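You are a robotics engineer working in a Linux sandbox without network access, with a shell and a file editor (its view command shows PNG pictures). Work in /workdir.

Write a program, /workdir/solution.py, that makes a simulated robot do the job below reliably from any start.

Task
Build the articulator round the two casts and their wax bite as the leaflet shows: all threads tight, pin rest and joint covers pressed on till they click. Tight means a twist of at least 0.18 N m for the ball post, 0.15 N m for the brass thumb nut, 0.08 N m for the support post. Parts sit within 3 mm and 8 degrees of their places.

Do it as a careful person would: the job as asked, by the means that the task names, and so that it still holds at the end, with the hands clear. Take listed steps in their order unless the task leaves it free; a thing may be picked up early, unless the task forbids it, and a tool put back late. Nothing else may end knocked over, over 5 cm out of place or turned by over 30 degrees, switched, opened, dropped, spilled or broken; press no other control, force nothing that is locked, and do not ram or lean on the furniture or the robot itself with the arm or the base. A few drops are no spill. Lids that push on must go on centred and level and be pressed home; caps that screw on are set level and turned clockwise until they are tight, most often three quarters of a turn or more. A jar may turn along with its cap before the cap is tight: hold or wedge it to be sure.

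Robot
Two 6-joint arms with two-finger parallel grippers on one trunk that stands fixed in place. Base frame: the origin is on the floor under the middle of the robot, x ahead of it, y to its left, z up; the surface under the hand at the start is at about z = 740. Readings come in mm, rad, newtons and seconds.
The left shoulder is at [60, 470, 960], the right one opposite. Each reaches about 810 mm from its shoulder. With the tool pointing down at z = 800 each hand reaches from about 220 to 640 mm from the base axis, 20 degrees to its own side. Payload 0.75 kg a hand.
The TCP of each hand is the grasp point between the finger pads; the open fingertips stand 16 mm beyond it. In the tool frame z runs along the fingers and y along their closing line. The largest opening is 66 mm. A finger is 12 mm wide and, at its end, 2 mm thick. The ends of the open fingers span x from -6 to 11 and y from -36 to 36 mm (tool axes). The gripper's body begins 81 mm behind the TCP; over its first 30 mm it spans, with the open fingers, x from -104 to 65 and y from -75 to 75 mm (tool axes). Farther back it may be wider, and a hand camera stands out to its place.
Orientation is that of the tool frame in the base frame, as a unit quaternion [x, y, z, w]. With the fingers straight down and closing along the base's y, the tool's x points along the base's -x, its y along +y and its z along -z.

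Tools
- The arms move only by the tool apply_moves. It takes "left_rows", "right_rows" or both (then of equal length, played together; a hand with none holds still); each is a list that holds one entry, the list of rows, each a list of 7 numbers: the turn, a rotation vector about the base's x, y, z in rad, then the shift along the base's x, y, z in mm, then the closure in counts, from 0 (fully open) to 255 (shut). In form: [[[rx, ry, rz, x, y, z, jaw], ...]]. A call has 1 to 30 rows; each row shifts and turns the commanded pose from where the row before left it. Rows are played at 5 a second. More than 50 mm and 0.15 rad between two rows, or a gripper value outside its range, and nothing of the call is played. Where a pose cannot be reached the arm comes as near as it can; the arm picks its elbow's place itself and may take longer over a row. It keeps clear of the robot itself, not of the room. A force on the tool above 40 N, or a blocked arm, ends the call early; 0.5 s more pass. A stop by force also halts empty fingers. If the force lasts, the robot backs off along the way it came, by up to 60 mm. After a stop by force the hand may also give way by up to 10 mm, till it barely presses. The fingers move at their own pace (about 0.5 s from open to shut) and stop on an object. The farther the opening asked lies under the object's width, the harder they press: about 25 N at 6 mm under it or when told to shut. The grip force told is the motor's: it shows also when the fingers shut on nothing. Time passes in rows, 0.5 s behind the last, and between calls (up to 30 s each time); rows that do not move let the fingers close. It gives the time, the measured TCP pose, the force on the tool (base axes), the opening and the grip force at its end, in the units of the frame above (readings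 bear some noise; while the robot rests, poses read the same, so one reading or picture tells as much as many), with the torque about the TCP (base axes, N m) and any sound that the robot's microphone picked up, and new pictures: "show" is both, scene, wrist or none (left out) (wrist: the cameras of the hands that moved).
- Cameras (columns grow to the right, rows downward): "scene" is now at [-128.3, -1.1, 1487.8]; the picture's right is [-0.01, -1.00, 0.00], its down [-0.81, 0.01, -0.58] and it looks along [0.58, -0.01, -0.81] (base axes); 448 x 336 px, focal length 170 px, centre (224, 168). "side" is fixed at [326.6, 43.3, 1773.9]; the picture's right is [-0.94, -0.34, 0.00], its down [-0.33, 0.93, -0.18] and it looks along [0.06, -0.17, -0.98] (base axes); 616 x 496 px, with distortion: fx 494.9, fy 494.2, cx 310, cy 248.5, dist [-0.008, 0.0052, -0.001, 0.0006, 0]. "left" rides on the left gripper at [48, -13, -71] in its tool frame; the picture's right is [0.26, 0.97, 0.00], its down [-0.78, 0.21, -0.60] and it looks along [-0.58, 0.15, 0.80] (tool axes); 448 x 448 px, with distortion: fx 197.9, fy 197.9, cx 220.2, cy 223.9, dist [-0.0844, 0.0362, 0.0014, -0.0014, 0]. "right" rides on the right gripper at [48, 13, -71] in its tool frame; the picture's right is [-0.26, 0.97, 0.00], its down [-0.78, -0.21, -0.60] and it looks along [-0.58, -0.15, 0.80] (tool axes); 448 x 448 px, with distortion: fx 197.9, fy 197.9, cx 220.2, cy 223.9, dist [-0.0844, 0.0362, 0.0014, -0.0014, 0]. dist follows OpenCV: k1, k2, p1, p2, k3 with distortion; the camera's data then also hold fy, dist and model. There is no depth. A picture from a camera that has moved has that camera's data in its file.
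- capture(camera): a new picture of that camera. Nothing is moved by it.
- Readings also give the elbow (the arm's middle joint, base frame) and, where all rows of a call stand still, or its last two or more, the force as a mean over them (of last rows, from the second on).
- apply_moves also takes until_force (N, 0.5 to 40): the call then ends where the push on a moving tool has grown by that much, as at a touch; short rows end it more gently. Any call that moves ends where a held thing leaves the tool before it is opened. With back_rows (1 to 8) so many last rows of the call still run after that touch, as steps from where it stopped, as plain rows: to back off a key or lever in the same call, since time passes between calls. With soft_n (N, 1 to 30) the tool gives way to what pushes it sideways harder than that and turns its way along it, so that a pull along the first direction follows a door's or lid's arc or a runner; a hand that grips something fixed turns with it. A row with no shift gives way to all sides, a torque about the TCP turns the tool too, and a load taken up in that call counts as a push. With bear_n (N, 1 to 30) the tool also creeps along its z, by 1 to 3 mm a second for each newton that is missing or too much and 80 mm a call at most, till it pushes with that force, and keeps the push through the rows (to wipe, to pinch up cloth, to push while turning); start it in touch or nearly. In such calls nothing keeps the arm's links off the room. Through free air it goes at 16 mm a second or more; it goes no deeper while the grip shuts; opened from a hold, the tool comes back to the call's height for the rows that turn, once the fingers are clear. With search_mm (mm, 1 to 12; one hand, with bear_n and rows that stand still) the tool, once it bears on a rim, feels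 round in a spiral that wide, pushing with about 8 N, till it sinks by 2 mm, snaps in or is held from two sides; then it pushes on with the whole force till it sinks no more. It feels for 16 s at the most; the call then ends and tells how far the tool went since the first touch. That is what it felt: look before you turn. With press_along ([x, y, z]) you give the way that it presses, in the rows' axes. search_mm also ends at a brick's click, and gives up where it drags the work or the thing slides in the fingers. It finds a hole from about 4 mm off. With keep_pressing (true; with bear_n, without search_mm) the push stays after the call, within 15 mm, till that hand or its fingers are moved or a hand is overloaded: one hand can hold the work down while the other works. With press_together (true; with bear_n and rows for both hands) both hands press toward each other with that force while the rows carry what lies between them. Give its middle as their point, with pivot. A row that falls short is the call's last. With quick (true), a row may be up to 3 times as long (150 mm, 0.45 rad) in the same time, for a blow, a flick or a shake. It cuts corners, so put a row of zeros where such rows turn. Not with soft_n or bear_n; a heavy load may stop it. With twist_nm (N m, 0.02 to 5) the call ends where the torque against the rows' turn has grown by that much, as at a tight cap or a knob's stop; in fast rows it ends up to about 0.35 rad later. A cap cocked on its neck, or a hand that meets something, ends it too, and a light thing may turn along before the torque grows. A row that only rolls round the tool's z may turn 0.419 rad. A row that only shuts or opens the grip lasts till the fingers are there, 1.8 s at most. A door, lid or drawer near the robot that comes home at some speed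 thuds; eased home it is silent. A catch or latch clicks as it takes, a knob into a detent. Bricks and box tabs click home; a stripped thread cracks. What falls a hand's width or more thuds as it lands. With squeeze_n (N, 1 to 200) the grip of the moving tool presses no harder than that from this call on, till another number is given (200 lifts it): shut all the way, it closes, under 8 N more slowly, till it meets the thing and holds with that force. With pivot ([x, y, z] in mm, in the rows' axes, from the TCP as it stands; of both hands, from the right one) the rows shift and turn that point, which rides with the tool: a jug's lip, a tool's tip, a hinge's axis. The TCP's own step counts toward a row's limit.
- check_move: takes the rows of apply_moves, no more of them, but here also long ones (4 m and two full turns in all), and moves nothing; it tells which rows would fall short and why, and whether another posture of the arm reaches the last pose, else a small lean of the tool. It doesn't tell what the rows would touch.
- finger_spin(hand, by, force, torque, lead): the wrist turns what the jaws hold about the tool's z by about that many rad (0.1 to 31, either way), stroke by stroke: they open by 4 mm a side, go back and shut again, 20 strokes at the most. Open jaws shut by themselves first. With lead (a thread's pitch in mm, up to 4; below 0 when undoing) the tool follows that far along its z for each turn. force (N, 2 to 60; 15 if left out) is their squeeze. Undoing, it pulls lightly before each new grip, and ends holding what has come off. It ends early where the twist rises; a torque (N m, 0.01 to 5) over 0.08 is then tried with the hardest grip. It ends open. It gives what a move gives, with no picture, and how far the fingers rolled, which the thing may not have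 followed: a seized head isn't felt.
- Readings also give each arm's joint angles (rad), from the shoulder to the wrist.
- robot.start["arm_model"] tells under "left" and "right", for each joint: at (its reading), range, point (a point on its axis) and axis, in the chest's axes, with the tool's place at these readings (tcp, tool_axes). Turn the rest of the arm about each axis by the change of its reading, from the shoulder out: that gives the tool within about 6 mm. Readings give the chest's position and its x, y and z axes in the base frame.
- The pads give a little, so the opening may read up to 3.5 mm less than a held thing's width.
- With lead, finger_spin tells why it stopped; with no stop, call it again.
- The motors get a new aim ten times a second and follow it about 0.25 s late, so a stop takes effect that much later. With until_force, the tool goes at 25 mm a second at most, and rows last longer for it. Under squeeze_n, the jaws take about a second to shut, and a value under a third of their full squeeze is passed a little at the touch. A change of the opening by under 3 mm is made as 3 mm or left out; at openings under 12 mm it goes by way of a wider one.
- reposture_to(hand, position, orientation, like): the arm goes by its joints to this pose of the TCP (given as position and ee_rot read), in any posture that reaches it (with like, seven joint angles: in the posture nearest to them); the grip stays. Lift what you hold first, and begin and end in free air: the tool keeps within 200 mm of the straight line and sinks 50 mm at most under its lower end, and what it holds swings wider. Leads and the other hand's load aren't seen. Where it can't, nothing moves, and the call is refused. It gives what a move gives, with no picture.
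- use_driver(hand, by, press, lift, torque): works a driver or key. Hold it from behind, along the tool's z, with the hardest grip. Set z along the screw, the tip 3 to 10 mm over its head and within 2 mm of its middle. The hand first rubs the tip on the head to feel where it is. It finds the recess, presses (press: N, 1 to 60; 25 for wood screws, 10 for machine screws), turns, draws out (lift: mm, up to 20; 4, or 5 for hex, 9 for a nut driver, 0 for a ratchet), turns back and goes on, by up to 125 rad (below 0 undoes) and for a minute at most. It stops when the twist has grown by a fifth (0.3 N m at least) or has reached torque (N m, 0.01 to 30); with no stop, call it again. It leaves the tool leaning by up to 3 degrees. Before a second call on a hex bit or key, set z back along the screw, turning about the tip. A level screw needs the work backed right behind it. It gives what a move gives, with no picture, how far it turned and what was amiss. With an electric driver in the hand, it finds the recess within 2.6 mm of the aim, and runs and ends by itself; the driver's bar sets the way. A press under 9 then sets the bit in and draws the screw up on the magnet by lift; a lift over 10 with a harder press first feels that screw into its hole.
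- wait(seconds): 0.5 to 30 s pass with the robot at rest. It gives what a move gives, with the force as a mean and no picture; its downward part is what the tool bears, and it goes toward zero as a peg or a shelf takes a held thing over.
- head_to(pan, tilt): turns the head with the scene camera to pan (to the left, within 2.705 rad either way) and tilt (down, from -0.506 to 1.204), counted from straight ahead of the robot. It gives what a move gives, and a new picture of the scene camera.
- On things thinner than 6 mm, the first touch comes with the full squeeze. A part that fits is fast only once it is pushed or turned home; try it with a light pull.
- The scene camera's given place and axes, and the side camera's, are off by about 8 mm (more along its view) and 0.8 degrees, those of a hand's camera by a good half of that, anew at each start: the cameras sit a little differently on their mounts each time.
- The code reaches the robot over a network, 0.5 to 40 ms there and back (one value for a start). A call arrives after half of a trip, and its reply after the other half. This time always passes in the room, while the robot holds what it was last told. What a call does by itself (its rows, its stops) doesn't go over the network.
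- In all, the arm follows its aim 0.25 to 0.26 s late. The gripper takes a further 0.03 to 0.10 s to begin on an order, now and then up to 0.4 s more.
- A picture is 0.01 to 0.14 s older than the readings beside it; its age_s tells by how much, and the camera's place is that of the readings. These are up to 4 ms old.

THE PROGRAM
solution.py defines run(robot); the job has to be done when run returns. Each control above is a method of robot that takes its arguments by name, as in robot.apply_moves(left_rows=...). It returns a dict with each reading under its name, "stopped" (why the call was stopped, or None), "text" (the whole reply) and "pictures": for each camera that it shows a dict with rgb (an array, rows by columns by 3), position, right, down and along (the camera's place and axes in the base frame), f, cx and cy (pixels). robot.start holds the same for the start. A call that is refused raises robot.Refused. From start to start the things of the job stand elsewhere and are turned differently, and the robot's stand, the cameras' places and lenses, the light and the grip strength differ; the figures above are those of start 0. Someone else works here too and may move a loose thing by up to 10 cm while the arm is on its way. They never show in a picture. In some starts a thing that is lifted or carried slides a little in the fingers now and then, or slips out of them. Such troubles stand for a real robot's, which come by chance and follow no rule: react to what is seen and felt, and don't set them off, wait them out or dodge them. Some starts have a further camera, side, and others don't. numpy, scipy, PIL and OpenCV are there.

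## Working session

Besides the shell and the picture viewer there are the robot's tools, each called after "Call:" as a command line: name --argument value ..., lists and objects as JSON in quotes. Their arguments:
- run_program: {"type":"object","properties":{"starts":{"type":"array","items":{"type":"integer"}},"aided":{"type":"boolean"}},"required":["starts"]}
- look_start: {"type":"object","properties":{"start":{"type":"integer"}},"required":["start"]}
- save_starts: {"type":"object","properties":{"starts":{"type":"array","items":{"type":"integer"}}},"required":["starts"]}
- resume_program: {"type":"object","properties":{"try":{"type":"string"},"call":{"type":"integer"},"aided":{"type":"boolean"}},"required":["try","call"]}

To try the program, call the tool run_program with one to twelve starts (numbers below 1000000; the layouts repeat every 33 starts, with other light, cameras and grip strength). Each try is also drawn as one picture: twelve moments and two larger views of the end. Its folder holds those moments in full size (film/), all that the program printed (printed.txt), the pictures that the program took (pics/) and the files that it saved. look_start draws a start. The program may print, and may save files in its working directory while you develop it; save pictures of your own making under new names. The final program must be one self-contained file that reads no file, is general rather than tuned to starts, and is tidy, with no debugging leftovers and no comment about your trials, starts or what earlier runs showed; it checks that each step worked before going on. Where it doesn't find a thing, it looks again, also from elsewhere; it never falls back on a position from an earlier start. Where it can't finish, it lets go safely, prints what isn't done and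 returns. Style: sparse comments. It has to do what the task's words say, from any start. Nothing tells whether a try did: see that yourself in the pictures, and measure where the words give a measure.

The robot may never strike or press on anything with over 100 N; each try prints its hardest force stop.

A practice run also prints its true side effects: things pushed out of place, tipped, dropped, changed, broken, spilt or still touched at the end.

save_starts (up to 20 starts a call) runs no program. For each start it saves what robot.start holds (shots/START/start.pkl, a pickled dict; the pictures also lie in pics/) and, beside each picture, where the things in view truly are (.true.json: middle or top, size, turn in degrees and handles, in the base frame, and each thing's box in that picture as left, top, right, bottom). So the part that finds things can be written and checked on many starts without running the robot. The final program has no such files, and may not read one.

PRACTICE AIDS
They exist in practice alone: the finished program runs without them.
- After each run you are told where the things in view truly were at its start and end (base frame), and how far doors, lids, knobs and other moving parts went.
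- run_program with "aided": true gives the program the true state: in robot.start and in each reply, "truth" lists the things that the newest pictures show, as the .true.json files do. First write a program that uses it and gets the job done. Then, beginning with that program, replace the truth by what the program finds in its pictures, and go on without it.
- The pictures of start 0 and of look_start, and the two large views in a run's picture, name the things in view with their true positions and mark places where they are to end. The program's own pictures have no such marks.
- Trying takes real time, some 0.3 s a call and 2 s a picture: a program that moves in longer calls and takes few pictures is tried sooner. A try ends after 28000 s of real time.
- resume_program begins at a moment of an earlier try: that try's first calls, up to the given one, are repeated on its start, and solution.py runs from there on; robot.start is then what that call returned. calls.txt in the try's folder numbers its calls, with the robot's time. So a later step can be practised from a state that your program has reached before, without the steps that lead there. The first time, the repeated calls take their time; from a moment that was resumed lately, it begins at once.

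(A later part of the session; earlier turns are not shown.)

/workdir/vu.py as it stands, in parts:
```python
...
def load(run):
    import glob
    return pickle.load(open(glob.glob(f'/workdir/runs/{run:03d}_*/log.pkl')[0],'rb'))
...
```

Call:
run_program --starts '[190,191,192,193,194,195,196,197,198,199,200,201]'

```text
start 190: the program ran to its end; ended at 2022 s after 879 calls; force stops 0; side effects: none; picture: runs/052_start190/film.png
truly, at the start (base frame, mm): articulator base middle [490.0, -185.0, 794.0], turned -90.0 degrees; pillar middle [528.0, 185.0, 781.0], turned -90.0 degrees; pillar middle [476.0, 185.0, 781.0], turned -90.0 degrees; cross bar middle [357.0, 89.0, 746.0], turned -65.0 degrees; green mounting plate middle [412.0, -395.0, 747.0], turned -95.0 degrees; plaster block middle [577.0, -334.0, 751.0], turned -91.0 degrees; lower cast middle [496.0, -420.0, 752.0], turned -98.0 degrees; wax bite middle [354.0, -290.0, 745.0], turned -81.0 degrees; upper cast middle [485.0, -313.0, 754.0], turned -67.0 degrees; plaster block middle [487.0, -514.0, 751.0], turned -72.0 degrees; red mounting plate middle [615.0, -436.0, 756.0], turned -97.0 degrees; upper arm middle [523.0, -21.0, 751.0], turned -93.0 degrees; guide pin middle [579.0, 186.0, 812.0], turned -90.0 degrees; ball post middle [408.0, -28.0, 758.0], turned -102.0 degrees; ball post middle [337.0, -85.0, 758.0], turned -62.0 degrees; pin rest middle [350.0, -220.0, 748.0], turned -100.0 degrees
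truly, at the end (base frame, mm): articulator base middle [371.0, -95.0, 794.0], turned -128.0 degrees; pillar middle [389.0, -179.0, 790.0], turned -130.0 degrees; pillar middle [458.0, -93.0, 790.0], turned -163.0 degrees; cross bar middle [423.0, -135.0, 831.0], turned -128.0 degrees; green mounting plate middle [372.0, -96.0, 762.0], turned -129.0 degrees; plaster block middle [372.0, -96.0, 844.0], turned -126.0 degrees; lower cast middle [373.0, -96.0, 794.0], turned -131.0 degrees; wax bite middle [369.0, -94.0, 807.0], turned -129.0 degrees; upper cast middle [372.0, -96.0, 823.0], turned -128.0 degrees; plaster block middle [372.0, -97.0, 776.0], turned -131.0 degrees; red mounting plate middle [372.0, -97.0, 866.0], turned 54.0 degrees; upper arm middle [373.0, -97.0, 871.0], turned -129.0 degrees; guide pin middle [324.0, -57.0, 837.0], turned -130.0 degrees; ball post middle [389.0, -179.0, 855.0], turned -61.0 degrees; ball post middle [457.0, -93.0, 855.0], turned -149.0 degrees; pin rest middle [323.0, -58.0, 763.0], turned -171.0 degrees
The articulator is built.

start 191: the program ran to its end; ended at 2196 s after 975 calls; force stops 0; side effects: none; picture: runs/052_start191/film.png
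truly, at the start (base frame, mm): articulator base middle [583.0, -137.0, 794.0], turned -75.0 degrees; pillar middle [528.0, 185.0, 781.0], turned -90.0 degrees; pillar middle [476.0, 185.0, 781.0], turned -90.0 degrees; cross bar middle [356.0, 74.0, 746.0], turned -102.0 degrees; green mounting plate middle [341.0, -434.0, 747.0], turned -70.0 degrees; plaster block middle [572.0, -324.0, 751.0], turned -99.0 degrees; lower cast middle [485.0, -408.0, 752.0], turned -95.0 degrees; wax bite middle [353.0, -248.0, 745.0], turned -127.0 degrees; upper cast middle [472.0, -330.0, 754.0], turned -83.0 degrees; plaster block middle [492.0, -493.0, 751.0], turned -98.0 degrees; red mounting plate middle [579.0, -424.0, 756.0], turned -98.0 degrees; upper arm middle [521.0, 43.0, 751.0], turned -87.0 degrees; guide pin middle [579.0, 186.0, 812.0], turned -90.0 degrees; ball post middle [404.0, -55.0, 758.0], turned -103.0 degrees; ball post middle [393.0, -171.0, 758.0], turned -85.0 degrees; pin rest middle [448.0, -156.0, 748.0], turned -85.0 degrees
truly, at the end (base frame, mm): articulator base middle [380.0, -127.0, 794.0], turned -104.0 degrees; pillar middle [432.0, -196.0, 790.0], turned -119.0 degrees; pillar middle [458.0, -90.0, 790.0], turned -163.0 degrees; cross bar middle [444.0, -142.0, 831.0], turned -104.0 degrees; green mounting plate middle [382.0, -128.0, 762.0], turned -104.0 degrees; plaster block middle [380.0, -128.0, 844.0], turned -104.0 degrees; lower cast middle [382.0, -129.0, 794.0], turned -106.0 degrees; wax bite middle [377.0, -127.0, 807.0], turned -105.0 degrees; upper cast middle [381.0, -128.0, 823.0], turned -105.0 degrees; plaster block middle [382.0, -128.0, 776.0], turned -105.0 degrees; red mounting plate middle [380.0, -128.0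, 866.0], turned -105.0 degrees; upper arm middle [383.0, -128.0, 871.0], turned -104.0 degrees; guide pin middle [321.0, -112.0, 837.0], turned -120.0 degrees; ball post middle [432.0, -196.0, 855.0], turned -139.0 degrees; ball post middle [458.0, -89.0, 855.0], turned -77.0 degrees; pin rest middle [321.0, -113.0, 763.0], turned -115.0 degrees
The articulator is built.

start 192: the program ran to its end; ended at 2033 s after 897 calls; force stops 0; side effects: none; picture: runs/052_start192/film.png
truly, at the start (base frame, mm): articulator base middle [508.0, -169.0, 794.0], turned -113.0 degrees; pillar middle [528.0, 185.0, 781.0], turned -90.0 degrees; pillar middle [476.0, 185.0, 781.0], turned -90.0 degrees; cross bar middle [421.0, 52.0, 746.0], turned -110.0 degrees; green mounting plate middle [417.0, -446.0, 747.0], turned -62.0 degrees; plaster block middle [570.0, -327.0, 751.0], turned -72.0 degrees; lower cast middle [498.0, -434.0, 752.0], turned -93.0 degrees; wax bite middle [340.0, -318.0, 745.0], turned -101.0 degrees; upper cast middle [467.0, -331.0, 754.0], turned -92.0 degrees; plaster block middle [498.0, -516.0, 751.0], turned -93.0 degrees; red mounting plate middle [605.0, -445.0, 756.0], turned -101.0 degrees; upper arm middle [586.0, 49.0, 751.0], turned -86.0 degrees; guide pin middle [579.0, 186.0, 812.0], turned -90.0 degrees; ball post middle [344.0, -42.0, 758.0], turned -91.0 degrees; ball post middle [336.0, -109.0, 758.0], turned -57.0 degrees; pin rest middle [327.0, -247.0, 748.0], turned -90.0 degrees
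truly, at the end (base frame, mm): articulator base middle [376.0, -129.0, 794.0], turned -123.0 degrees; pillar middle [402.0, -211.0, 790.0], turned -169.0 degrees; pillar middle [461.0, -120.0, 790.0], turned -168.0 degrees; cross bar middle [432.0, -165.0, 831.0], turned -123.0 degrees; green mounting plate middle [377.0, -131.0, 762.0], turned -123.0 degrees; plaster block middle [376.0, -130.0, 844.0], turned -124.0 degrees; lower cast middle [376.0, -131.0, 794.0], turned -124.0 degrees; wax bite middle [372.0, -129.0, 807.0], turned -124.0 degrees; upper cast middle [376.0, -130.0, 823.0], turned -124.0 degrees; plaster block middle [376.0, -131.0, 776.0], turned -124.0 degrees; red mounting plate middle [376.0, -130.0, 866.0], turned -124.0 degrees; upper arm middle [379.0, -130.0, 871.0], turned -123.0 degrees; guide pin middle [325.0, -96.0, 837.0], turned -135.0 degrees; ball post middle [462.0, -119.0, 855.0], turned -128.0 degrees; ball post middle [402.0, -212.0, 855.0], turned -58.0 degrees; pin rest middle [325.0, -96.0, 763.0], turned -141.0 degrees
The articulator is built.

start 193: the program ran to its end; ended at 2125 s after 929 calls; force stops 0; side effects: none; picture: runs/052_start193/film.png
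truly, at the start (base frame, mm): articulator base middle [520.0, -157.0, 794.0], turned -96.0 degrees; pillar middle [528.0, 185.0, 781.0], turned -90.0 degrees; pillar middle [476.0, 185.0, 781.0], turned -90.0 degrees; cross bar middle [342.0, 67.0, 746.0], turned -112.0 degrees; green mounting plate middle [363.0, -455.0, 747.0], turned -108.0 degrees; plaster block middle [582.0, -336.0, 751.0], turned -97.0 degrees; lower cast middle [477.0, -425.0, 752.0], turned -75.0 degrees; wax bite middle [347.0, -338.0, 745.0], turned -126.0 degrees; upper cast middle [487.0, -330.0, 754.0], turned -82.0 degrees; plaster block middle [506.0, -515.0, 751.0], turned -111.0 degrees; red mounting plate middle [628.0, -444.0, 756.0], turned -123.0 degrees; upper arm middle [515.0, 39.0, 751.0], turned -58.0 degrees; guide pin middle [579.0, 186.0, 812.0], turned -90.0 degrees; ball post middle [346.0, -96.0, 758.0], turned -70.0 degrees; ball post middle [314.0, -159.0, 758.0], turned -89.0 degrees; pin rest middle [385.0, -232.0, 748.0], turned -101.0 degrees
truly, at the end (base frame, mm): articulator base middle [358.0, -101.0, 794.0], turned -133.0 degrees; pillar middle [369.0, -186.0, 790.0], turned -155.0 degrees; pillar middle [444.0, -107.0, 790.0], turned -158.0 degrees; cross bar middle [407.0, -146.0, 831.0], turned -134.0 degrees; green mounting plate middle [359.0, -102.0, 762.0], turned -134.0 degrees; plaster block middle [359.0, -101.0, 844.0], turned -134.0 degrees; lower cast middle [359.0, -102.0, 794.0], turned -136.0 degrees; wax bite middle [356.0, -98.0, 807.0], turned -135.0 degrees; upper cast middle [359.0, -101.0, 823.0], turned -134.0 degrees; plaster block middle [359.0, -102.0, 776.0], turned -135.0 degrees; red mounting plate middle [359.0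, -101.0, 866.0], turned -133.0 degrees; upper arm middle [361.0, -103.0, 871.0], turned -133.0 degrees; guide pin middle [315.0, -60.0, 837.0], turned -133.0 degrees; ball post middle [369.0, -187.0, 855.0], turned -100.0 degrees; ball post middle [444.0, -107.0, 855.0], turned -98.0 degrees; pin rest middle [314.0, -60.0, 763.0], turned -140.0 degrees
The articulator is built.

start 194: the program ran to its end; ended at 1862 s after 814 calls; force stops 0; side effects: none; picture: runs/052_start194/film.png
truly, at the start (base frame, mm): articulator base middle [500.0, -150.0, 794.0], turned -81.0 degrees; pillar middle [528.0, 185.0, 781.0], turned -90.0 degrees; pillar middle [476.0, 185.0, 781.0], turned -90.0 degrees; cross bar middle [368.0, 50.0, 746.0], turned -78.0 degrees; green mounting plate middle [352.0, -420.0, 747.0], turned -100.0 degrees; plaster block middle [570.0, -320.0, 751.0], turned -90.0 degrees; lower cast middle [492.0, -427.0, 752.0], turned -78.0 degrees; wax bite middle [390.0, -287.0, 745.0], turned -60.0 degrees; upper cast middle [498.0, -294.0, 754.0], turned -86.0 degrees; plaster block middle [511.0, -536.0, 751.0], turned -96.0 degrees; red mounting plate middle [609.0, -444.0, 756.0], turned -80.0 degrees; upper arm middle [543.0, 63.0, 751.0], turned -80.0 degrees; guide pin middle [579.0, 186.0, 812.0], turned -90.0 degrees; ball post middle [317.0, -88.0, 758.0], turned -99.0 degrees; ball post middle [373.0, -109.0, 758.0], turned -63.0 degrees; pin rest middle [327.0, -175.0, 748.0], turned -99.0 degrees
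truly, at the end (base frame, mm): articulator base middle [380.0, -98.0, 794.0], turned -125.0 degrees; pillar middle [403.0, -181.0, 790.0], turned -155.0 degrees; pillar middle [466.0, -92.0, 790.0], turned -156.0 degrees; cross bar middle [434.0, -136.0, 831.0], turned -126.0 degrees; green mounting plate middle [381.0, -99.0, 762.0], turned -126.0 degrees; plaster block middle [380.0, -99.0, 844.0], turned -126.0 degrees; lower cast middle [380.0, -98.0, 794.0], turned -126.0 degrees; wax bite middle [377.0, -96.0, 807.0], turned -126.0 degrees; upper cast middle [380.0, -99.0, 823.0], turned -126.0 degrees; plaster block middle [381.0, -99.0, 776.0], turned -126.0 degrees; red mounting plate middle [380.0, -99.0, 866.0], turned 55.0 degrees; upper arm middle [383.0, -100.0, 871.0], turned -125.0 degrees; guide pin middle [330.0, -63.0, 837.0], turned -119.0 degrees; ball post middle [402.0, -181.0, 855.0], turned -79.0 degrees; ball post middle [466.0, -92.0, 855.0], turned -101.0 degrees; pin rest middle [331.0, -63.0, 763.0], turned -163.0 degrees
The articulator is built.

start 195: the program ran to its end; ended at 2082 s after 915 calls; force stops 0; side effects: none; picture: runs/052_start195/film.png
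truly, at the start (base frame, mm): articulator base middle [474.0, -128.0, 794.0], turned -93.0 degrees; pillar middle [528.0, 185.0, 781.0], turned -90.0 degrees; pillar middle [476.0, 185.0, 781.0], turned -90.0 degrees; cross bar middle [356.0, 40.0, 746.0], turned -83.0 degrees; green mounting plate middle [358.0, -435.0, 747.0], turned -104.0 degrees; plaster block middle [566.0, -303.0, 751.0], turned -80.0 degrees; lower cast middle [473.0, -424.0, 752.0], turned -106.0 degrees; wax bite middle [407.0, -326.0, 745.0], turned -90.0 degrees; upper cast middle [482.0, -280.0, 754.0], turned -103.0 degrees; plaster block middle [456.0, -551.0, 751.0], turned -83.0 degrees; red mounting plate middle [573.0, -427.0, 756.0], turned -87.0 degrees; upper arm middle [500.0, 47.0, 751.0], turned -94.0 degrees; guide pin middle [579.0, 186.0, 812.0], turned -90.0 degrees; ball post middle [325.0, -93.0, 758.0], turned -82.0 degrees; ball post middle [316.0, -171.0, 758.0], turned -98.0 degrees; pin rest middle [331.0, -248.0, 748.0], turned -92.0 degrees
truly, at the end (base frame, mm): articulator base middle [381.0, -120.0, 794.0], turned -112.0 degrees; pillar middle [421.0, -195.0, 790.0], turned -128.0 degrees; pillar middle [463.0, -94.0, 790.0], turned -160.0 degrees; cross bar middle [442.0, -144.0, 831.0], turned -112.0 degrees; green mounting plate middle [382.0, -121.0, 762.0], turned -113.0 degrees; plaster block middle [381.0, -121.0, 844.0], turned -113.0 degrees; lower cast middle [382.0, -122.0, 794.0], turned -114.0 degrees; wax bite middle [377.0, -119.0, 807.0], turned -114.0 degrees; upper cast middle [381.0, -121.0, 823.0], turned -113.0 degrees; plaster block middle [382.0, -121.0, 776.0], turned -113.0 degrees; red mounting plate middle [381.0, -121.0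, 866.0], turned -113.0 degrees; upper arm middle [383.0, -122.0, 871.0], turned -112.0 degrees; guide pin middle [323.0, -97.0, 837.0], turned -107.0 degrees; ball post middle [421.0, -196.0, 855.0], turned -110.0 degrees; ball post middle [463.0, -94.0, 855.0], turned -96.0 degrees; pin rest middle [325.0, -97.0, 763.0], turned -138.0 degrees
The articulator is built.

start 196: the program ran to its end; ended at 1996 s after 843 calls; force stops 0; side effects: none; picture: runs/052_start196/film.png
truly, at the start (base frame, mm): articulator base middle [530.0, -123.0, 794.0], turned -94.0 degrees; pillar middle [528.0, 185.0, 781.0], turned -90.0 degrees; pillar middle [476.0, 185.0, 781.0], turned -90.0 degrees; cross bar middle [362.0, 52.0, 746.0], turned -93.0 degrees; green mounting plate middle [363.0, -403.0, 747.0], turned -76.0 degrees; plaster block middle [580.0, -253.0, 751.0], turned -95.0 degrees; lower cast middle [470.0, -409.0, 752.0], turned -88.0 degrees; wax bite middle [337.0, -292.0, 745.0], turned -88.0 degrees; upper cast middle [473.0, -286.0, 754.0], turned -65.0 degrees; plaster block middle [459.0, -518.0, 751.0], turned -121.0 degrees; red mounting plate middle [558.0, -380.0, 756.0], turned -94.0 degrees; upper arm middle [503.0, 74.0, 751.0], turned -98.0 degrees; guide pin middle [579.0, 186.0, 812.0], turned -90.0 degrees; ball post middle [339.0, -98.0, 758.0], turned -91.0 degrees; ball post middle [319.0, -151.0, 758.0], turned -75.0 degrees; pin rest middle [380.0, -189.0, 748.0], turned -65.0 degrees
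truly, at the end (base frame, mm): articulator base middle [389.0, -112.0, 794.0], turned -121.0 degrees; pillar middle [417.0, -193.0, 790.0], turned -135.0 degrees; pillar middle [475.0, -100.0, 790.0], turned -166.0 degrees; cross bar middle [446.0, -146.0, 831.0], turned -121.0 degrees; green mounting plate middle [390.0, -114.0, 762.0], turned -122.0 degrees; plaster block middle [391.0, -114.0, 844.0], turned -121.0 degrees; lower cast middle [391.0, -115.0, 794.0], turned -122.0 degrees; wax bite middle [386.0, -112.0, 807.0], turned -122.0 degrees; upper cast middle [390.0, -114.0, 823.0], turned -122.0 degrees; plaster block middle [391.0, -114.0, 776.0], turned -122.0 degrees; red mounting plate middle [391.0, -114.0, 866.0], turned -121.0 degrees; upper arm middle [392.0, -114.0, 871.0], turned -121.0 degrees; guide pin middle [337.0, -81.0, 837.0], turned -115.0 degrees; ball post middle [417.0, -194.0, 855.0], turned -108.0 degrees; ball post middle [474.0, -100.0, 855.0], turned -96.0 degrees; pin rest middle [337.0, -81.0, 763.0], turned -66.0 degrees
The articulator is built.

start 197: the program ran to its end; ended at 1930 s after 822 calls; force stops 0; side effects: none; picture: runs/052_start197/film.png
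truly, at the start (base frame, mm): articulator base middle [497.0, -160.0, 794.0], turned -84.0 degrees; pillar middle [528.0, 185.0, 781.0], turned -90.0 degrees; pillar middle [476.0, 185.0, 781.0], turned -90.0 degrees; cross bar middle [379.0, 45.0, 746.0], turned -115.0 degrees; green mounting plate middle [378.0, -446.0, 747.0], turned -91.0 degrees; plaster block middle [556.0, -313.0, 751.0], turned -103.0 degrees; lower cast middle [451.0, -396.0, 752.0], turned -90.0 degrees; wax bite middle [382.0, -337.0, 745.0], turned -97.0 degrees; upper cast middle [460.0, -300.0, 754.0], turned -105.0 degrees; plaster block middle [455.0, -542.0, 751.0], turned -114.0 degrees; red mounting plate middle [569.0, -397.0, 756.0], turned -87.0 degrees; upper arm middle [562.0, 16.0, 751.0], turned -91.0 degrees; guide pin middle [579.0, 186.0, 812.0], turned -90.0 degrees; ball post middle [333.0, -102.0, 758.0], turned -107.0 degrees; ball post middle [363.0, -154.0, 758.0], turned -58.0 degrees; pin rest middle [354.0, -242.0, 748.0], turned -62.0 degrees
truly, at the end (base frame, mm): articulator base middle [371.0, -97.0, 794.0], turned -127.0 degrees; pillar middle [391.0, -180.0, 790.0], turned -111.0 degrees; pillar middle [457.0, -93.0, 790.0], turned -154.0 degrees; cross bar middle [424.0, -136.0, 831.0], turned -128.0 degrees; green mounting plate middle [373.0, -98.0, 762.0], turned -127.0 degrees; plaster block middle [372.0, -98.0, 844.0], turned -128.0 degrees; lower cast middle [373.0, -99.0, 794.0], turned -127.0 degrees; wax bite middle [369.0, -96.0, 807.0], turned -128.0 degrees; upper cast middle [372.0, -98.0, 823.0], turned -128.0 degrees; plaster block middle [373.0, -98.0, 776.0], turned -127.0 degrees; red mounting plate middle [372.0, -98.0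, 866.0], turned -129.0 degrees; upper arm middle [373.0, -98.0, 871.0], turned -128.0 degrees; guide pin middle [324.0, -59.0, 837.0], turned -129.0 degrees; ball post middle [390.0, -181.0, 855.0], turned -125.0 degrees; ball post middle [457.0, -93.0, 855.0], turned -32.0 degrees; pin rest middle [323.0, -60.0, 763.0], turned -118.0 degrees
The articulator is built.

start 198: the program ran to its end; ended at 2305 s after 999 calls; force stops 0; side effects: none; picture: runs/052_start198/film.png
truly, at the start (base frame, mm): articulator base middle [575.0, -168.0, 794.0], turned -101.0 degrees; pillar middle [528.0, 185.0, 781.0], turned -90.0 degrees; pillar middle [476.0, 185.0, 781.0], turned -90.0 degrees; cross bar middle [418.0, -68.0, 746.0], turned -103.0 degrees; green mounting plate middle [346.0, -400.0, 747.0], turned -73.0 degrees; plaster block middle [565.0, -309.0, 751.0], turned -69.0 degrees; lower cast middle [479.0, -413.0, 752.0], turned -87.0 degrees; wax bite middle [384.0, -313.0, 745.0], turned -85.0 degrees; upper cast middle [468.0, -312.0, 754.0], turned -117.0 degrees; plaster block middle [497.0, -498.0, 751.0], turned -101.0 degrees; red mounting plate middle [573.0, -403.0, 756.0], turned -106.0 degrees; upper arm middle [635.0, 57.0, 751.0], turned -97.0 degrees; guide pin middle [579.0, 186.0, 812.0], turned -90.0 degrees; ball post middle [336.0, -95.0, 758.0], turned -83.0 degrees; ball post middle [407.0, -192.0, 758.0], turned -97.0 degrees; pin rest middle [340.0, -210.0, 748.0], turned -96.0 degrees
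truly, at the end (base frame, mm): articulator base middle [375.0, -95.0, 794.0], turned -128.0 degrees; pillar middle [394.0, -179.0, 790.0], turned -129.0 degrees; pillar middle [461.0, -92.0, 790.0], turned -159.0 degrees; cross bar middle [428.0, -135.0, 831.0], turned -128.0 degrees; green mounting plate middle [376.0, -96.0, 762.0], turned -128.0 degrees; plaster block middle [374.0, -96.0, 844.0], turned -128.0 degrees; lower cast middle [375.0, -95.0, 794.0], turned -130.0 degrees; wax bite middle [371.0, -93.0, 807.0], turned -129.0 degrees; upper cast middle [375.0, -96.0, 823.0], turned -128.0 degrees; plaster block middle [375.0, -96.0, 776.0], turned -129.0 degrees; red mounting plate middle [374.0, -97.0, 866.0], turned -128.0 degrees; upper arm middle [377.0, -98.0, 871.0], turned -127.0 degrees; guide pin middle [326.0, -59.0, 837.0], turned -128.0 degrees; ball post middle [461.0, -92.0, 855.0], turned -89.0 degrees; ball post middle [394.0, -179.0, 855.0], turned -110.0 degrees; pin rest middle [327.0, -58.0, 763.0], turned -133.0 degrees
The articulator is built.

start 199: the program ran to its end; ended at 1989 s after 850 calls; force stops 0; side effects: none; picture: runs/052_start199/film.png
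truly, at the start (base frame, mm): articulator base middle [528.0, -129.0, 794.0], turned -88.0 degrees; pillar middle [528.0, 185.0, 781.0], turned -90.0 degrees; pillar middle [476.0, 185.0, 781.0], turned -90.0 degrees; cross bar middle [354.0, 77.0, 746.0], turned -62.0 degrees; green mounting plate middle [371.0, -423.0, 747.0], turned -87.0 degrees; plaster block middle [552.0, -337.0, 751.0], turned -104.0 degrees; lower cast middle [488.0, -426.0, 752.0], turned -106.0 degrees; wax bite middle [332.0, -277.0, 745.0], turned -91.0 degrees; upper cast middle [458.0, -300.0, 754.0], turned -107.0 degrees; plaster block middle [484.0, -545.0, 751.0], turned -87.0 degrees; red mounting plate middle [621.0, -439.0, 756.0], turned -99.0 degrees; upper arm middle [516.0, 58.0, 751.0], turned -92.0 degrees; guide pin middle [579.0, 186.0, 812.0], turned -90.0 degrees; ball post middle [378.0, -66.0, 758.0], turned -112.0 degrees; ball post middle [398.0, -152.0, 758.0], turned -118.0 degrees; pin rest middle [335.0, -133.0, 748.0], turned -111.0 degrees
truly, at the end (base frame, mm): articulator base middle [384.0, -93.0, 794.0], turned -127.0 degrees; pillar middle [403.0, -177.0, 790.0], turned -173.0 degrees; pillar middle [470.0, -89.0, 790.0], turned -158.0 degrees; cross bar middle [437.0, -133.0, 831.0], turned -128.0 degrees; green mounting plate middle [385.0, -94.0, 762.0], turned -130.0 degrees; plaster block middle [385.0, -94.0, 844.0], turned -128.0 degrees; lower cast middle [385.0, -94.0, 794.0], turned -133.0 degrees; wax bite middle [382.0, -91.0, 807.0], turned -132.0 degrees; upper cast middle [385.0, -94.0, 823.0], turned -129.0 degrees; plaster block middle [385.0, -94.0, 776.0], turned -131.0 degrees; red mounting plate middle [385.0, -94.0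, 866.0], turned -127.0 degrees; upper arm middle [386.0, -95.0, 871.0], turned -128.0 degrees; guide pin middle [337.0, -55.0, 837.0], turned -126.0 degrees; ball post middle [403.0, -177.0, 855.0], turned -131.0 degrees; ball post middle [470.0, -90.0, 855.0], turned -79.0 degrees; pin rest middle [336.0, -56.0, 763.0], turned -128.0 degrees
The articulator is built.

start 200: the program ran to its end; ended at 2055 s after 874 calls; force stops 0; side effects: none; picture: runs/052_start200/film.png
truly, at the start (base frame, mm): articulator base middle [559.0, -149.0, 794.0], turned -99.0 degrees; pillar middle [528.0, 185.0, 781.0], turned -90.0 degrees; pillar middle [476.0, 185.0, 781.0], turned -90.0 degrees; cross bar middle [343.0, 25.0, 746.0], turned -103.0 degrees; green mounting plate middle [327.0, -410.0, 747.0], turned -88.0 degrees; plaster block middle [566.0, -310.0, 751.0], turned -102.0 degrees; lower cast middle [469.0, -428.0, 752.0], turned -64.0 degrees; wax bite middle [358.0, -214.0, 745.0], turned -95.0 degrees; upper cast middle [467.0, -299.0, 754.0], turned -66.0 degrees; plaster block middle [444.0, -546.0, 751.0], turned -92.0 degrees; red mounting plate middle [560.0, -413.0, 756.0], turned -85.0 degrees; upper arm middle [502.0, 53.0, 751.0], turned -94.0 degrees; guide pin middle [579.0, 186.0, 812.0], turned -90.0 degrees; ball post middle [408.0, -118.0, 758.0], turned -85.0 degrees; ball post middle [424.0, -217.0, 758.0], turned -78.0 degrees; pin rest middle [347.0, -126.0, 748.0], turned -122.0 degrees
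truly, at the end (base frame, mm): articulator base middle [383.0, -121.0, 794.0], turned -114.0 degrees; pillar middle [422.0, -198.0, 790.0], turned -142.0 degrees; pillar middle [466.0, -98.0, 790.0], turned -159.0 degrees; cross bar middle [443.0, -147.0, 831.0], turned -114.0 degrees; green mounting plate middle [384.0, -122.0, 762.0], turned -114.0 degrees; plaster block middle [384.0, -122.0, 844.0], turned -115.0 degrees; lower cast middle [384.0, -123.0, 794.0], turned -114.0 degrees; wax bite middle [379.0, -121.0, 807.0], turned -115.0 degrees; upper cast middle [384.0, -122.0, 823.0], turned -115.0 degrees; plaster block middle [384.0, -123.0, 776.0], turned -114.0 degrees; red mounting plate middle [383.0, -122.0, 866.0], turned 65.0 degrees; upper arm middle [386.0, -123.0, 871.0], turned -114.0 degrees; guide pin middle [328.0, -96.0, 837.0], turned -160.0 degrees; ball post middle [422.0, -198.0, 855.0], turned -165.0 degrees; ball post middle [466.0, -98.0, 855.0], turned -79.0 degrees; pin rest middle [327.0, -97.0, 763.0], turned -117.0 degrees
The articulator is built.

start 201: the program ran to its end; ended at 2207 s after 910 calls; force stops 0; side effects: none; picture: runs/052_start201/film.png
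truly, at the start (base frame, mm): articulator base middle [493.0, -157.0, 794.0], turned -83.0 degrees; pillar middle [528.0, 185.0, 781.0], turned -90.0 degrees; pillar middle [476.0, 185.0, 781.0], turned -90.0 degrees; cross bar middle [392.0, 41.0, 746.0], turned -127.0 degrees; green mounting plate middle [372.0, -412.0, 747.0], turned -88.0 degrees; plaster block middle [557.0, -294.0, 751.0], turned -60.0 degrees; lower cast middle [469.0, -402.0, 752.0], turned -99.0 degrees; wax bite middle [362.0, -324.0, 745.0], turned -102.0 degrees; upper cast middle [443.0, -302.0, 754.0], turned -91.0 degrees; plaster block middle [506.0, -526.0, 751.0], turned -112.0 degrees; red mounting plate middle [552.0, -400.0, 756.0], turned -115.0 degrees; upper arm middle [579.0, 35.0, 751.0], turned -76.0 degrees; guide pin middle [579.0, 186.0, 812.0], turned -90.0 degrees; ball post middle [334.0, -59.0, 758.0], turned -92.0 degrees; ball post middle [359.0, -145.0, 758.0], turned -127.0 degrees; pin rest middle [354.0, -254.0, 748.0], turned -101.0 degrees
truly, at the end (base frame, mm): articulator base middle [382.0, -135.0, 794.0], turned -98.0 degrees; pillar middle [440.0, -198.0, 790.0], turned 170.0 degrees; pillar middle [455.0, -89.0, 790.0], turned -159.0 degrees; cross bar middle [447.0, -143.0, 831.0], turned -98.0 degrees; green mounting plate middle [383.0, -135.0, 762.0], turned -99.0 degrees; plaster block middle [382.0, -134.0, 844.0], turned -99.0 degrees; lower cast middle [383.0, -135.0, 794.0], turned -101.0 degrees; wax bite middle [378.0, -134.0, 807.0], turned -100.0 degrees; upper cast middle [382.0, -135.0, 823.0], turned -99.0 degrees; plaster block middle [383.0, -135.0, 776.0], turned -100.0 degrees; red mounting plate middle [383.0, -134.0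, 866.0], turned -99.0 degrees; upper arm middle [385.0, -133.0, 871.0], turned -99.0 degrees; guide pin middle [632.0, 415.0, 746.0], turned -176.0 degrees; ball post middle [440.0, -198.0, 855.0], turned -156.0 degrees; ball post middle [455.0, -89.0, 855.0], turned -123.0 degrees; pin rest middle [322.0, -126.0, 763.0], turned -164.0 degrees
Not done: the pin cannot be got at; not fitted: pin, cover, cover
```

View /workdir/runs/052_start201/film.png

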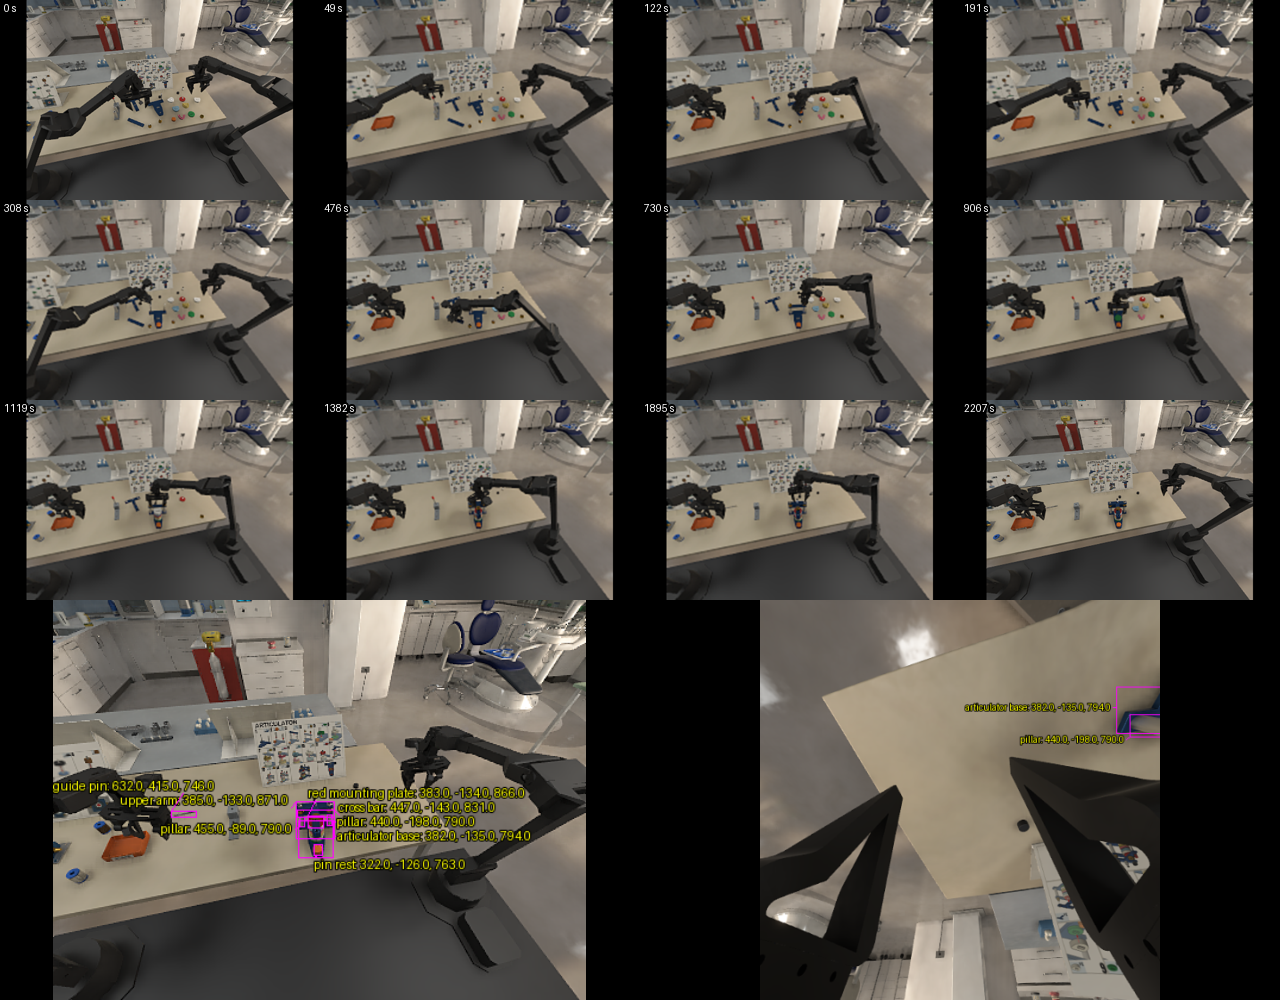

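```bash
cd /workdir; ls runs/052_start201 runs/052_start201/film; ls runs/052_start201/pics | tail -4; tail -3 runs/052_start201/calls.txt | cut -c1-300; cat ends.py; cat ex14.py ex16.py
```

```text
runs/052_start201:
calls.txt
film
film.png
pics
printed.txt
solution.py

runs/052_start201/film:
00_0s.png
01_49s.png
02_122s.png
03_191s.png
04_308s.png
05_476s.png
06_730s.png
07_906s.png
08_1119s.png
09_1382s.png
10_1895s.png
11_2207s.png
974_right.json
974_right.png
978_left.json
978_left.png
908 2201.3 s apply_moves
909 2202.0 s reposture_to
910 2207.4 s apply_moves
import sys,glob,os,cv2,numpy as np
out=[]
for d in sorted(glob.glob(f'runs/{sys.argv[1]}*')):
    fs=sorted(glob.glob(d+'/pics/*.png'),key=lambda f:int(os.path.basename(f).split('_')[0]))
    a=cv2.imread(fs[-int(sys.argv[2])])[::-1,::-1].copy();cv2.putText(a,d[9:],(5,20),0,.6,(0,255,255),2);out.append(a)
while len(out)%4: out.append(out[0]*0)
cv2.imwrite('v/a.png',np.vstack([np.hstack(out[i:i+4]) for i in range(0,len(out),4)]))
def main(robot):
    job=Job(robot);run,n=RUN
    h=open(f'/workdir/runs/{run}/looks.pkl','rb')
    while (l:=pickle.load(h))[0]<n: pass
    thaw(job,{**l[2],'P':l[2]['P'].astype(float)});robot.n=n;job.active=None
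    try:
        job.look(job.arms[l[1]]);job.base.lost=True
        while len(job.seated)<UPTO:
            job.fit(STEPS[len(job.seated)]);checkpoint(job,f'step {len(job.seated)}')
    except Trouble as t:
        traceback.print_exc(file=robot.file);job.doubts.append(str(t))
    print(job.doubts,robot.n,'calls',round(_time.process_time()),'cpu')
RUN,UPTO=('046_start138',440),12
def main(robot):
    job=Job(robot);run,n='048_start170',74
    h=open(f'/workdir/runs/{run}/looks.pkl','rb')
    while (l:=pickle.load(h))[0]<n: pass
    thaw(job,{**l[2],'P':l[2]['P'].astype(float)});robot.n=n;job.active=None;arm=job.arms['right'];arm.held_width=24.6
    locate=job.locate
    def first(body):
        job.locate=locate;job.go(arm,shift(z=1)@arm.pose)
    job.locate=first
    try: job.fit(STEPS[1])
    except Trouble as t:
        traceback.print_exc(file=robot.file);job.doubts.append(str(t))
    print(job.doubts,robot.n,'calls',round(_time.process_time()),'cpu')
```

```bash
cd /workdir; awk '$2>1119 && $2<1385' runs/052_start201/calls.txt | awk '{printf "%s:%d%s ",$1,$2,substr($4,1,1)}'; echo; cat runs/052_start201/pics/978_left.json | head -c 600; echo; python - <<'E'
import glob,json,os
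fs=sorted(glob.glob('/workdir/runs/052_start201/pics/*.json'),key=lambda f:int(os.path.basename(f).split('_')[0]))
for f in fs:
    n=int(os.path.basename(f).split('_')[0])
    if 520<n<630:
        d=json.load(open(f));print(os.path.basename(f)[:5],[round(v) for v in d['position']],end='; ')
E
```

```text
478:1125a 479:1126a 480:1127r 481:1129a 482:1132a 483:1134a 484:1136a 485:1138a 486:1140a 487:1141r 488:1148a 489:1150a 490:1152a 491:1154a 492:1156a 493:1159a 494:1161a 495:1163a 496:1165a 497:1167r 498:1172a 499:1172r 500:1179a 501:1180a 502:1183a 503:1185a 504:1187a 505:1189a 506:1195a 507:1202a 508:1203a 509:1205a 510:1207a 511:1208r 512:1214a 513:1215r 514:1221a 515:1223a 516:1225a 517:1228a 518:1230a 519:1231a 520:1234a 521:1235r 522:1241a 523:1243a 524:1245a 525:1247a 526:1249a 527:1250a 528:1252a 529:1254a 530:1257a 531:1259a 532:1261a 533:1262a 534:1264a 535:1267a 536:1269a 537:1271a 538:1273a 539:1275a 540:1277a 541:1278r 542:1284a 543:1287a 544:1289a 545:1291a 546:1292a 547:1295a 548:1296r 549:1302a 550:1304a 551:1306a 552:1308a 553:1310a 554:1312a 555:1314a 556:1320a 557:1322a 558:1323a 559:1325a 560:1329a 561:1331a 562:1333a 563:1335a 564:1341a 565:1346a 566:1347a 567:1349a 568:1351a 569:1354a 570:1357a 571:1359a 572:1360a 573:1368a 574:1373a 575:1374a 576:1376a 577:1378a 578:1381a 579:1384a 
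{"position": [541.8, 412.9, 857.3], "right": [-0.1092, 0.9921, -0.0611], "down": [0.5615, 0.1122, 0.8198], "along": [0.8203, 0.0552, -0.5694], "f": 197.9, "cx": 220.2, "cy": 223.9, "fy": 197.9, "dist": [-0.0844, 0.0362, 0.0014, -0.0014, 0], "model": "radial", "age_s": 0.04}
521_r [516, -303, 850]; 522_r [516, -303, 831]; 523_r [516, -302, 831]; 524_r [516, -302, 831]; 525_r [516, -301, 874]; 528_r [349, -113, 946]; 529_r [349, -111, 935]; 530_r [348, -114, 934]; 531_r [348, -113, 934]; 535_r [349, -112, 968]; 539_r [509, -420, 868]; 541_r [506, -416, 867]; 542_r [504, -416, 845]; 543_r [508, -415, 827]; 544_r [508, -415, 827]; 545_r [508, -415, 827]; 546_r [508, -415, 869]; 548_r [345, -158, 962]; 549_r [348, -156, 950]; 550_r [348, -158, 945]; 551_r [348, -158, 948]; 552_r [348, -157, 950]; 556_r [347, -157, 983]; 562_l [447, 51, 846]; 563_l [447, 52, 824]; 564_l [447, 52, 809]; 565_l [448, 50, 810]; 566_l [448, 50, 810]; 571_l [240, 40, 854]; 576_r [326, 34, 850]; 577_r [329, 33, 835]; 578_r [328, 34, 814]; 579_r [328, 33, 814]; 580_r [328, 34, 815]; 581_r [327, 33, 856]; 583_r [348, -117, 975]; 584_r [348, -116, 960]; 586_r [348, -115, 959]; 587_r [347, -116, 957]; 588_r [346, -116, 958]; 589_r [348, -115, 960]; 590_r [347, -116, 957]; 596_r [347, -116, 943]; 597_r [348, -118, 946]; 602_r [351, -118, 980]; 604_r [290, -472, 874]; 605_r [287, -471, 845]; 606_r [288, -471, 830]; 607_r [286, -472, 830]; 608_r [286, -472, 831]; 609_r [286, -470, 876]; 611_r [342, -149, 990]; 612_r [340, -150, 979]; 613_r [343, -150, 980]; 614_r [342, -151, 981]; 615_r [342, -150, 980]; 623_r [433, -134, 981]; 624_r [428, -135, 968]; 
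```

```bash
cd /workdir; python - <<'E'
import cv2,numpy as np,glob,os
d='runs/052_start201/pics/'
L=sorted([f for f in glob.glob(d+'*left.png')],key=lambda f:int(os.path.basename(f).split('_')[0]));print([os.path.basename(f)[:-9] for f in L][-22:])
out=[]
for n in ['556_right','562_left','563_left','564_left','566_left','571_left','576_right','978_left']:
    a=cv2.imread(d+n+'.png')[::-1,::-1].copy();cv2.putText(a,n,(5,20),0,.6,(0,255,255),2);out.append(a)
cv2.imwrite('v/a.png',np.vstack([np.hstack(out[i:i+4]) for i in range(0,len(out),4)]))
E
```

```text
['853', '854', '869', '871', '873', '875', '877', '879', '881', '883', '923', '925', '927', '929', '931', '933', '935', '937', '948', '958', '968', '978']
```

View /workdir/v/a.png

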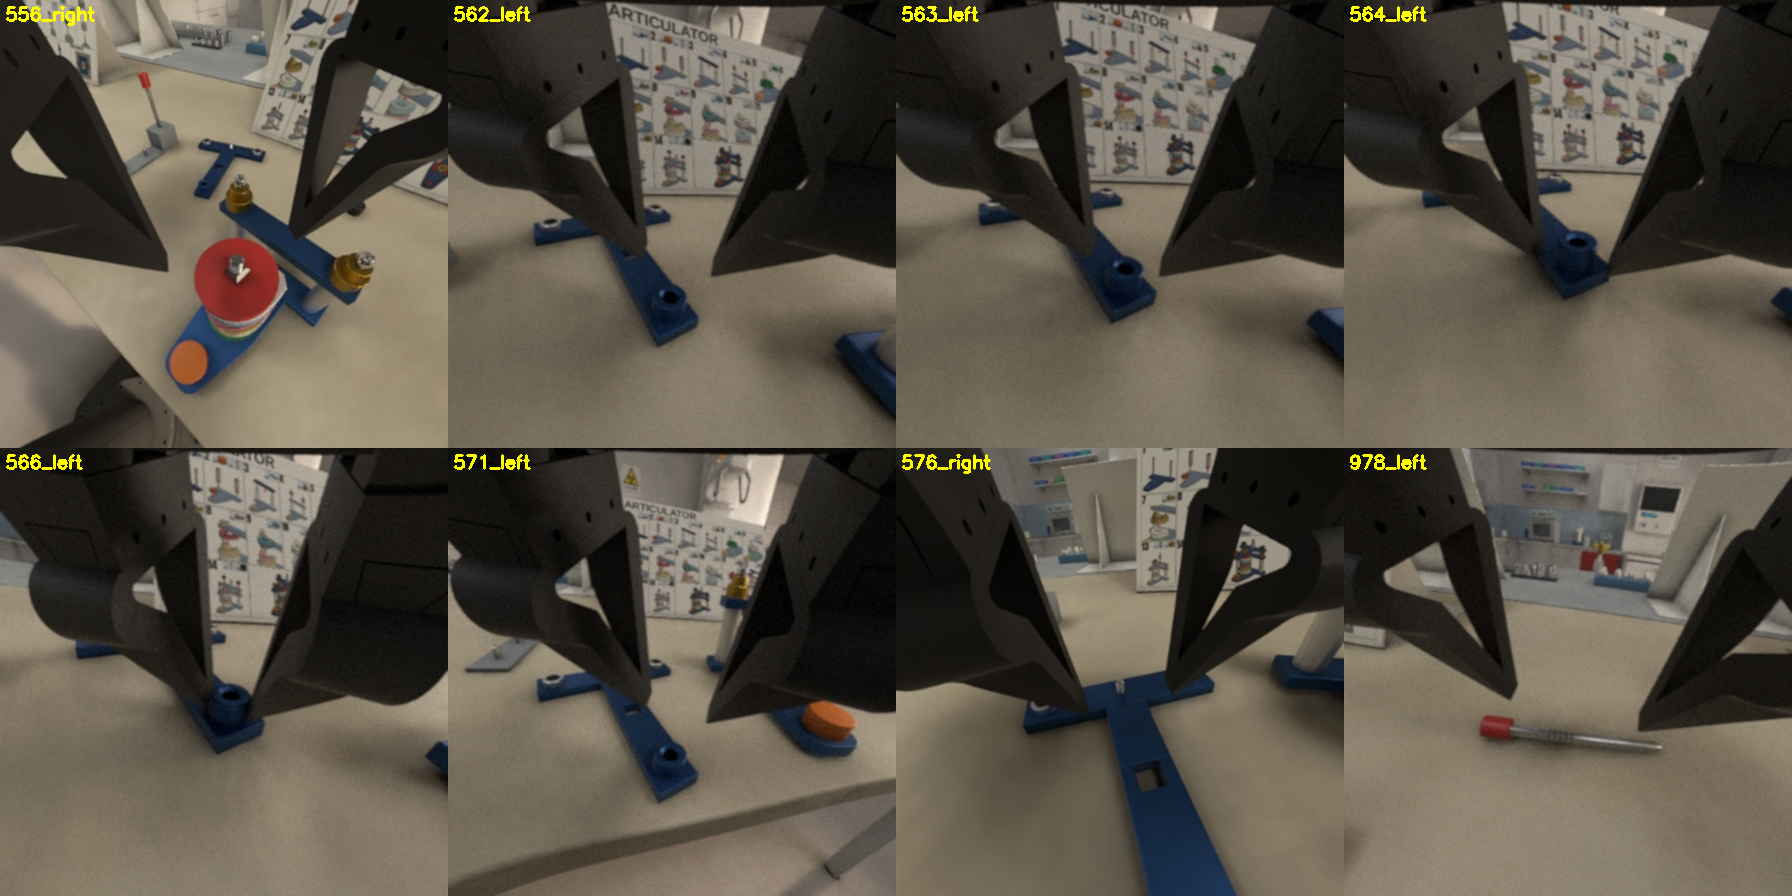

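```bash
cd /workdir; python - <<'E'
import cv2,numpy as np,glob,os
d='runs/052_start201/film/'
out=[]
for n in ['08_1119s','09_1382s','10_1895s','11_2207s']:
    a=cv2.imread(d+n+'.png');h,w=a.shape[:2];a=cv2.resize(a[int(.3*h):int(.75*h),:int(.65*w)],(800,415),interpolation=cv2.INTER_CUBIC);out.append(a)
cv2.imwrite('v/a.png',np.vstack([np.hstack(out[i:i+2]) for i in range(0,len(out),2)]))
E
```

```text
(no output)
```

View /workdir/v/a.png

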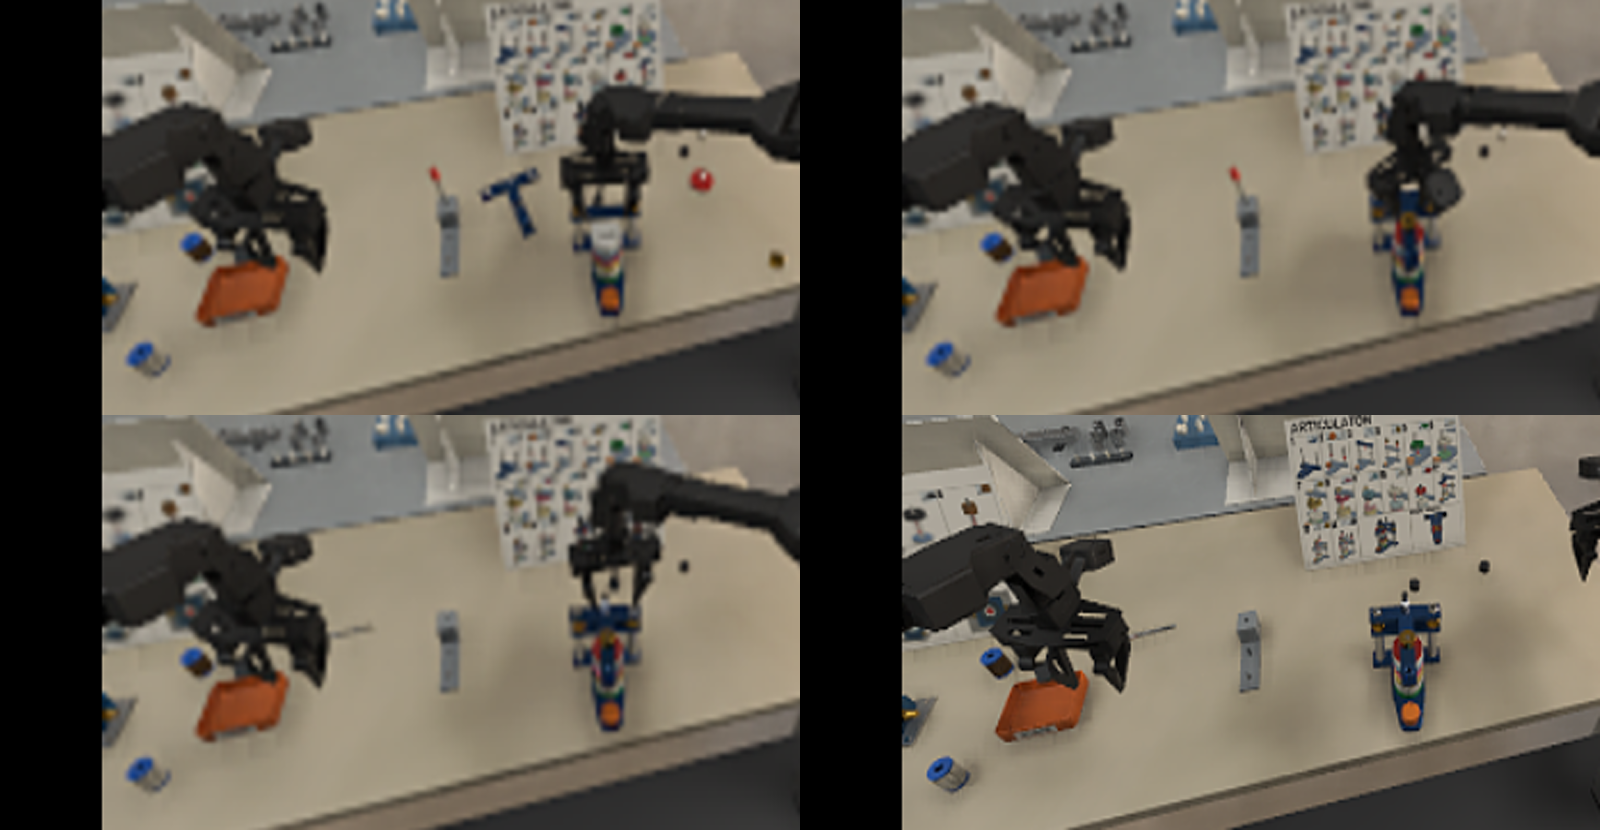

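```bash
cd /workdir; python - <<'E'
import glob,json,os
fs=sorted(glob.glob('/workdir/runs/052_start201/pics/*.json'),key=lambda f:int(os.path.basename(f).split('_')[0]))
for f in fs:
    n=int(os.path.basename(f).split('_')[0])
    if 755<n:
        d=json.load(open(f));print(os.path.basename(f)[:5],*[round(v) for v in d['position']],end='; ')
E
```

```text
756_r 607 -454 818; 757_r 606 -454 818; 758_r 604 -454 846; 760_r 528 -427 831; 764_r 533 -424 862; 766_r 549 -467 874; 767_r 550 -467 852; 768_r 547 -470 831; 769_r 549 -468 832; 770_r 549 -468 832; 771_r 549 -468 832; 772_r 548 -467 832; 773_r 547 -466 875; 775_r 403 -160 991; 776_r 403 -160 978; 777_r 404 -160 978; 778_r 404 -160 978; 779_r 405 -161 978; 780_r 405 -162 978; 782_r 405 -162 978; 789_r 493 -150 979; 790_r 491 -148 966; 797_r 495 -150 978; 798_r 493 -147 965; 799_r 492 -147 964; 800_r 492 -147 964; 807_r 496 -149 979; 808_r 492 -150 961; 809_r 493 -149 964; 817_r 494 -151 978; 818_r 491 -148 964; 819_r 492 -147 964; 827_r 399 -166 976; 828_r 405 -164 964; 846_r 405 -147 1009; 850_l 495 174 938; 851_l 496 176 914; 852_l 498 175 898; 853_l 497 175 898; 854_l 493 175 910; 864_r 352 -139 1019; 869_l 496 134 984; 871_l 436 139 1001; 873_l 440 298 998; 875_l 425 81 997; 877_l 339 97 1019; 879_l 357 348 1018; 881_l 290 299 996; 883_l 274 41 996; 887_r 525 -197 991; 889_r 392 -110 1010; 891_r 372 -198 1010; 893_r 353 -138 1021; 895_r 421 -178 1000; 897_r 504 -276 1011; 899_r 481 -368 1010; 901_r 496 -388 992; 903_r 474 -437 1018; 906_r 304 -347 1010; 908_r 281 -437 1009; 910_r 313 -467 1020; 912_r 473 -487 1008; 914_r 453 -577 1008; 919_r 351 -139 1020; 923_l 495 132 985; 925_l 434 139 1000; 927_l 441 298 995; 929_l 424 81 998; 931_l 340 98 1016; 933_l 358 346 1020; 935_l 291 299 996; 937_l 541 416 865; 943_r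 351 -138 1020; 948_l 542 414 858; 954_r 351 -139 1019; 958_l 541 416 858; 964_r 352 -138 1018; 968_l 541 416 858; 974_r 352 -140 1020; 978_l 542 413 857; 
```

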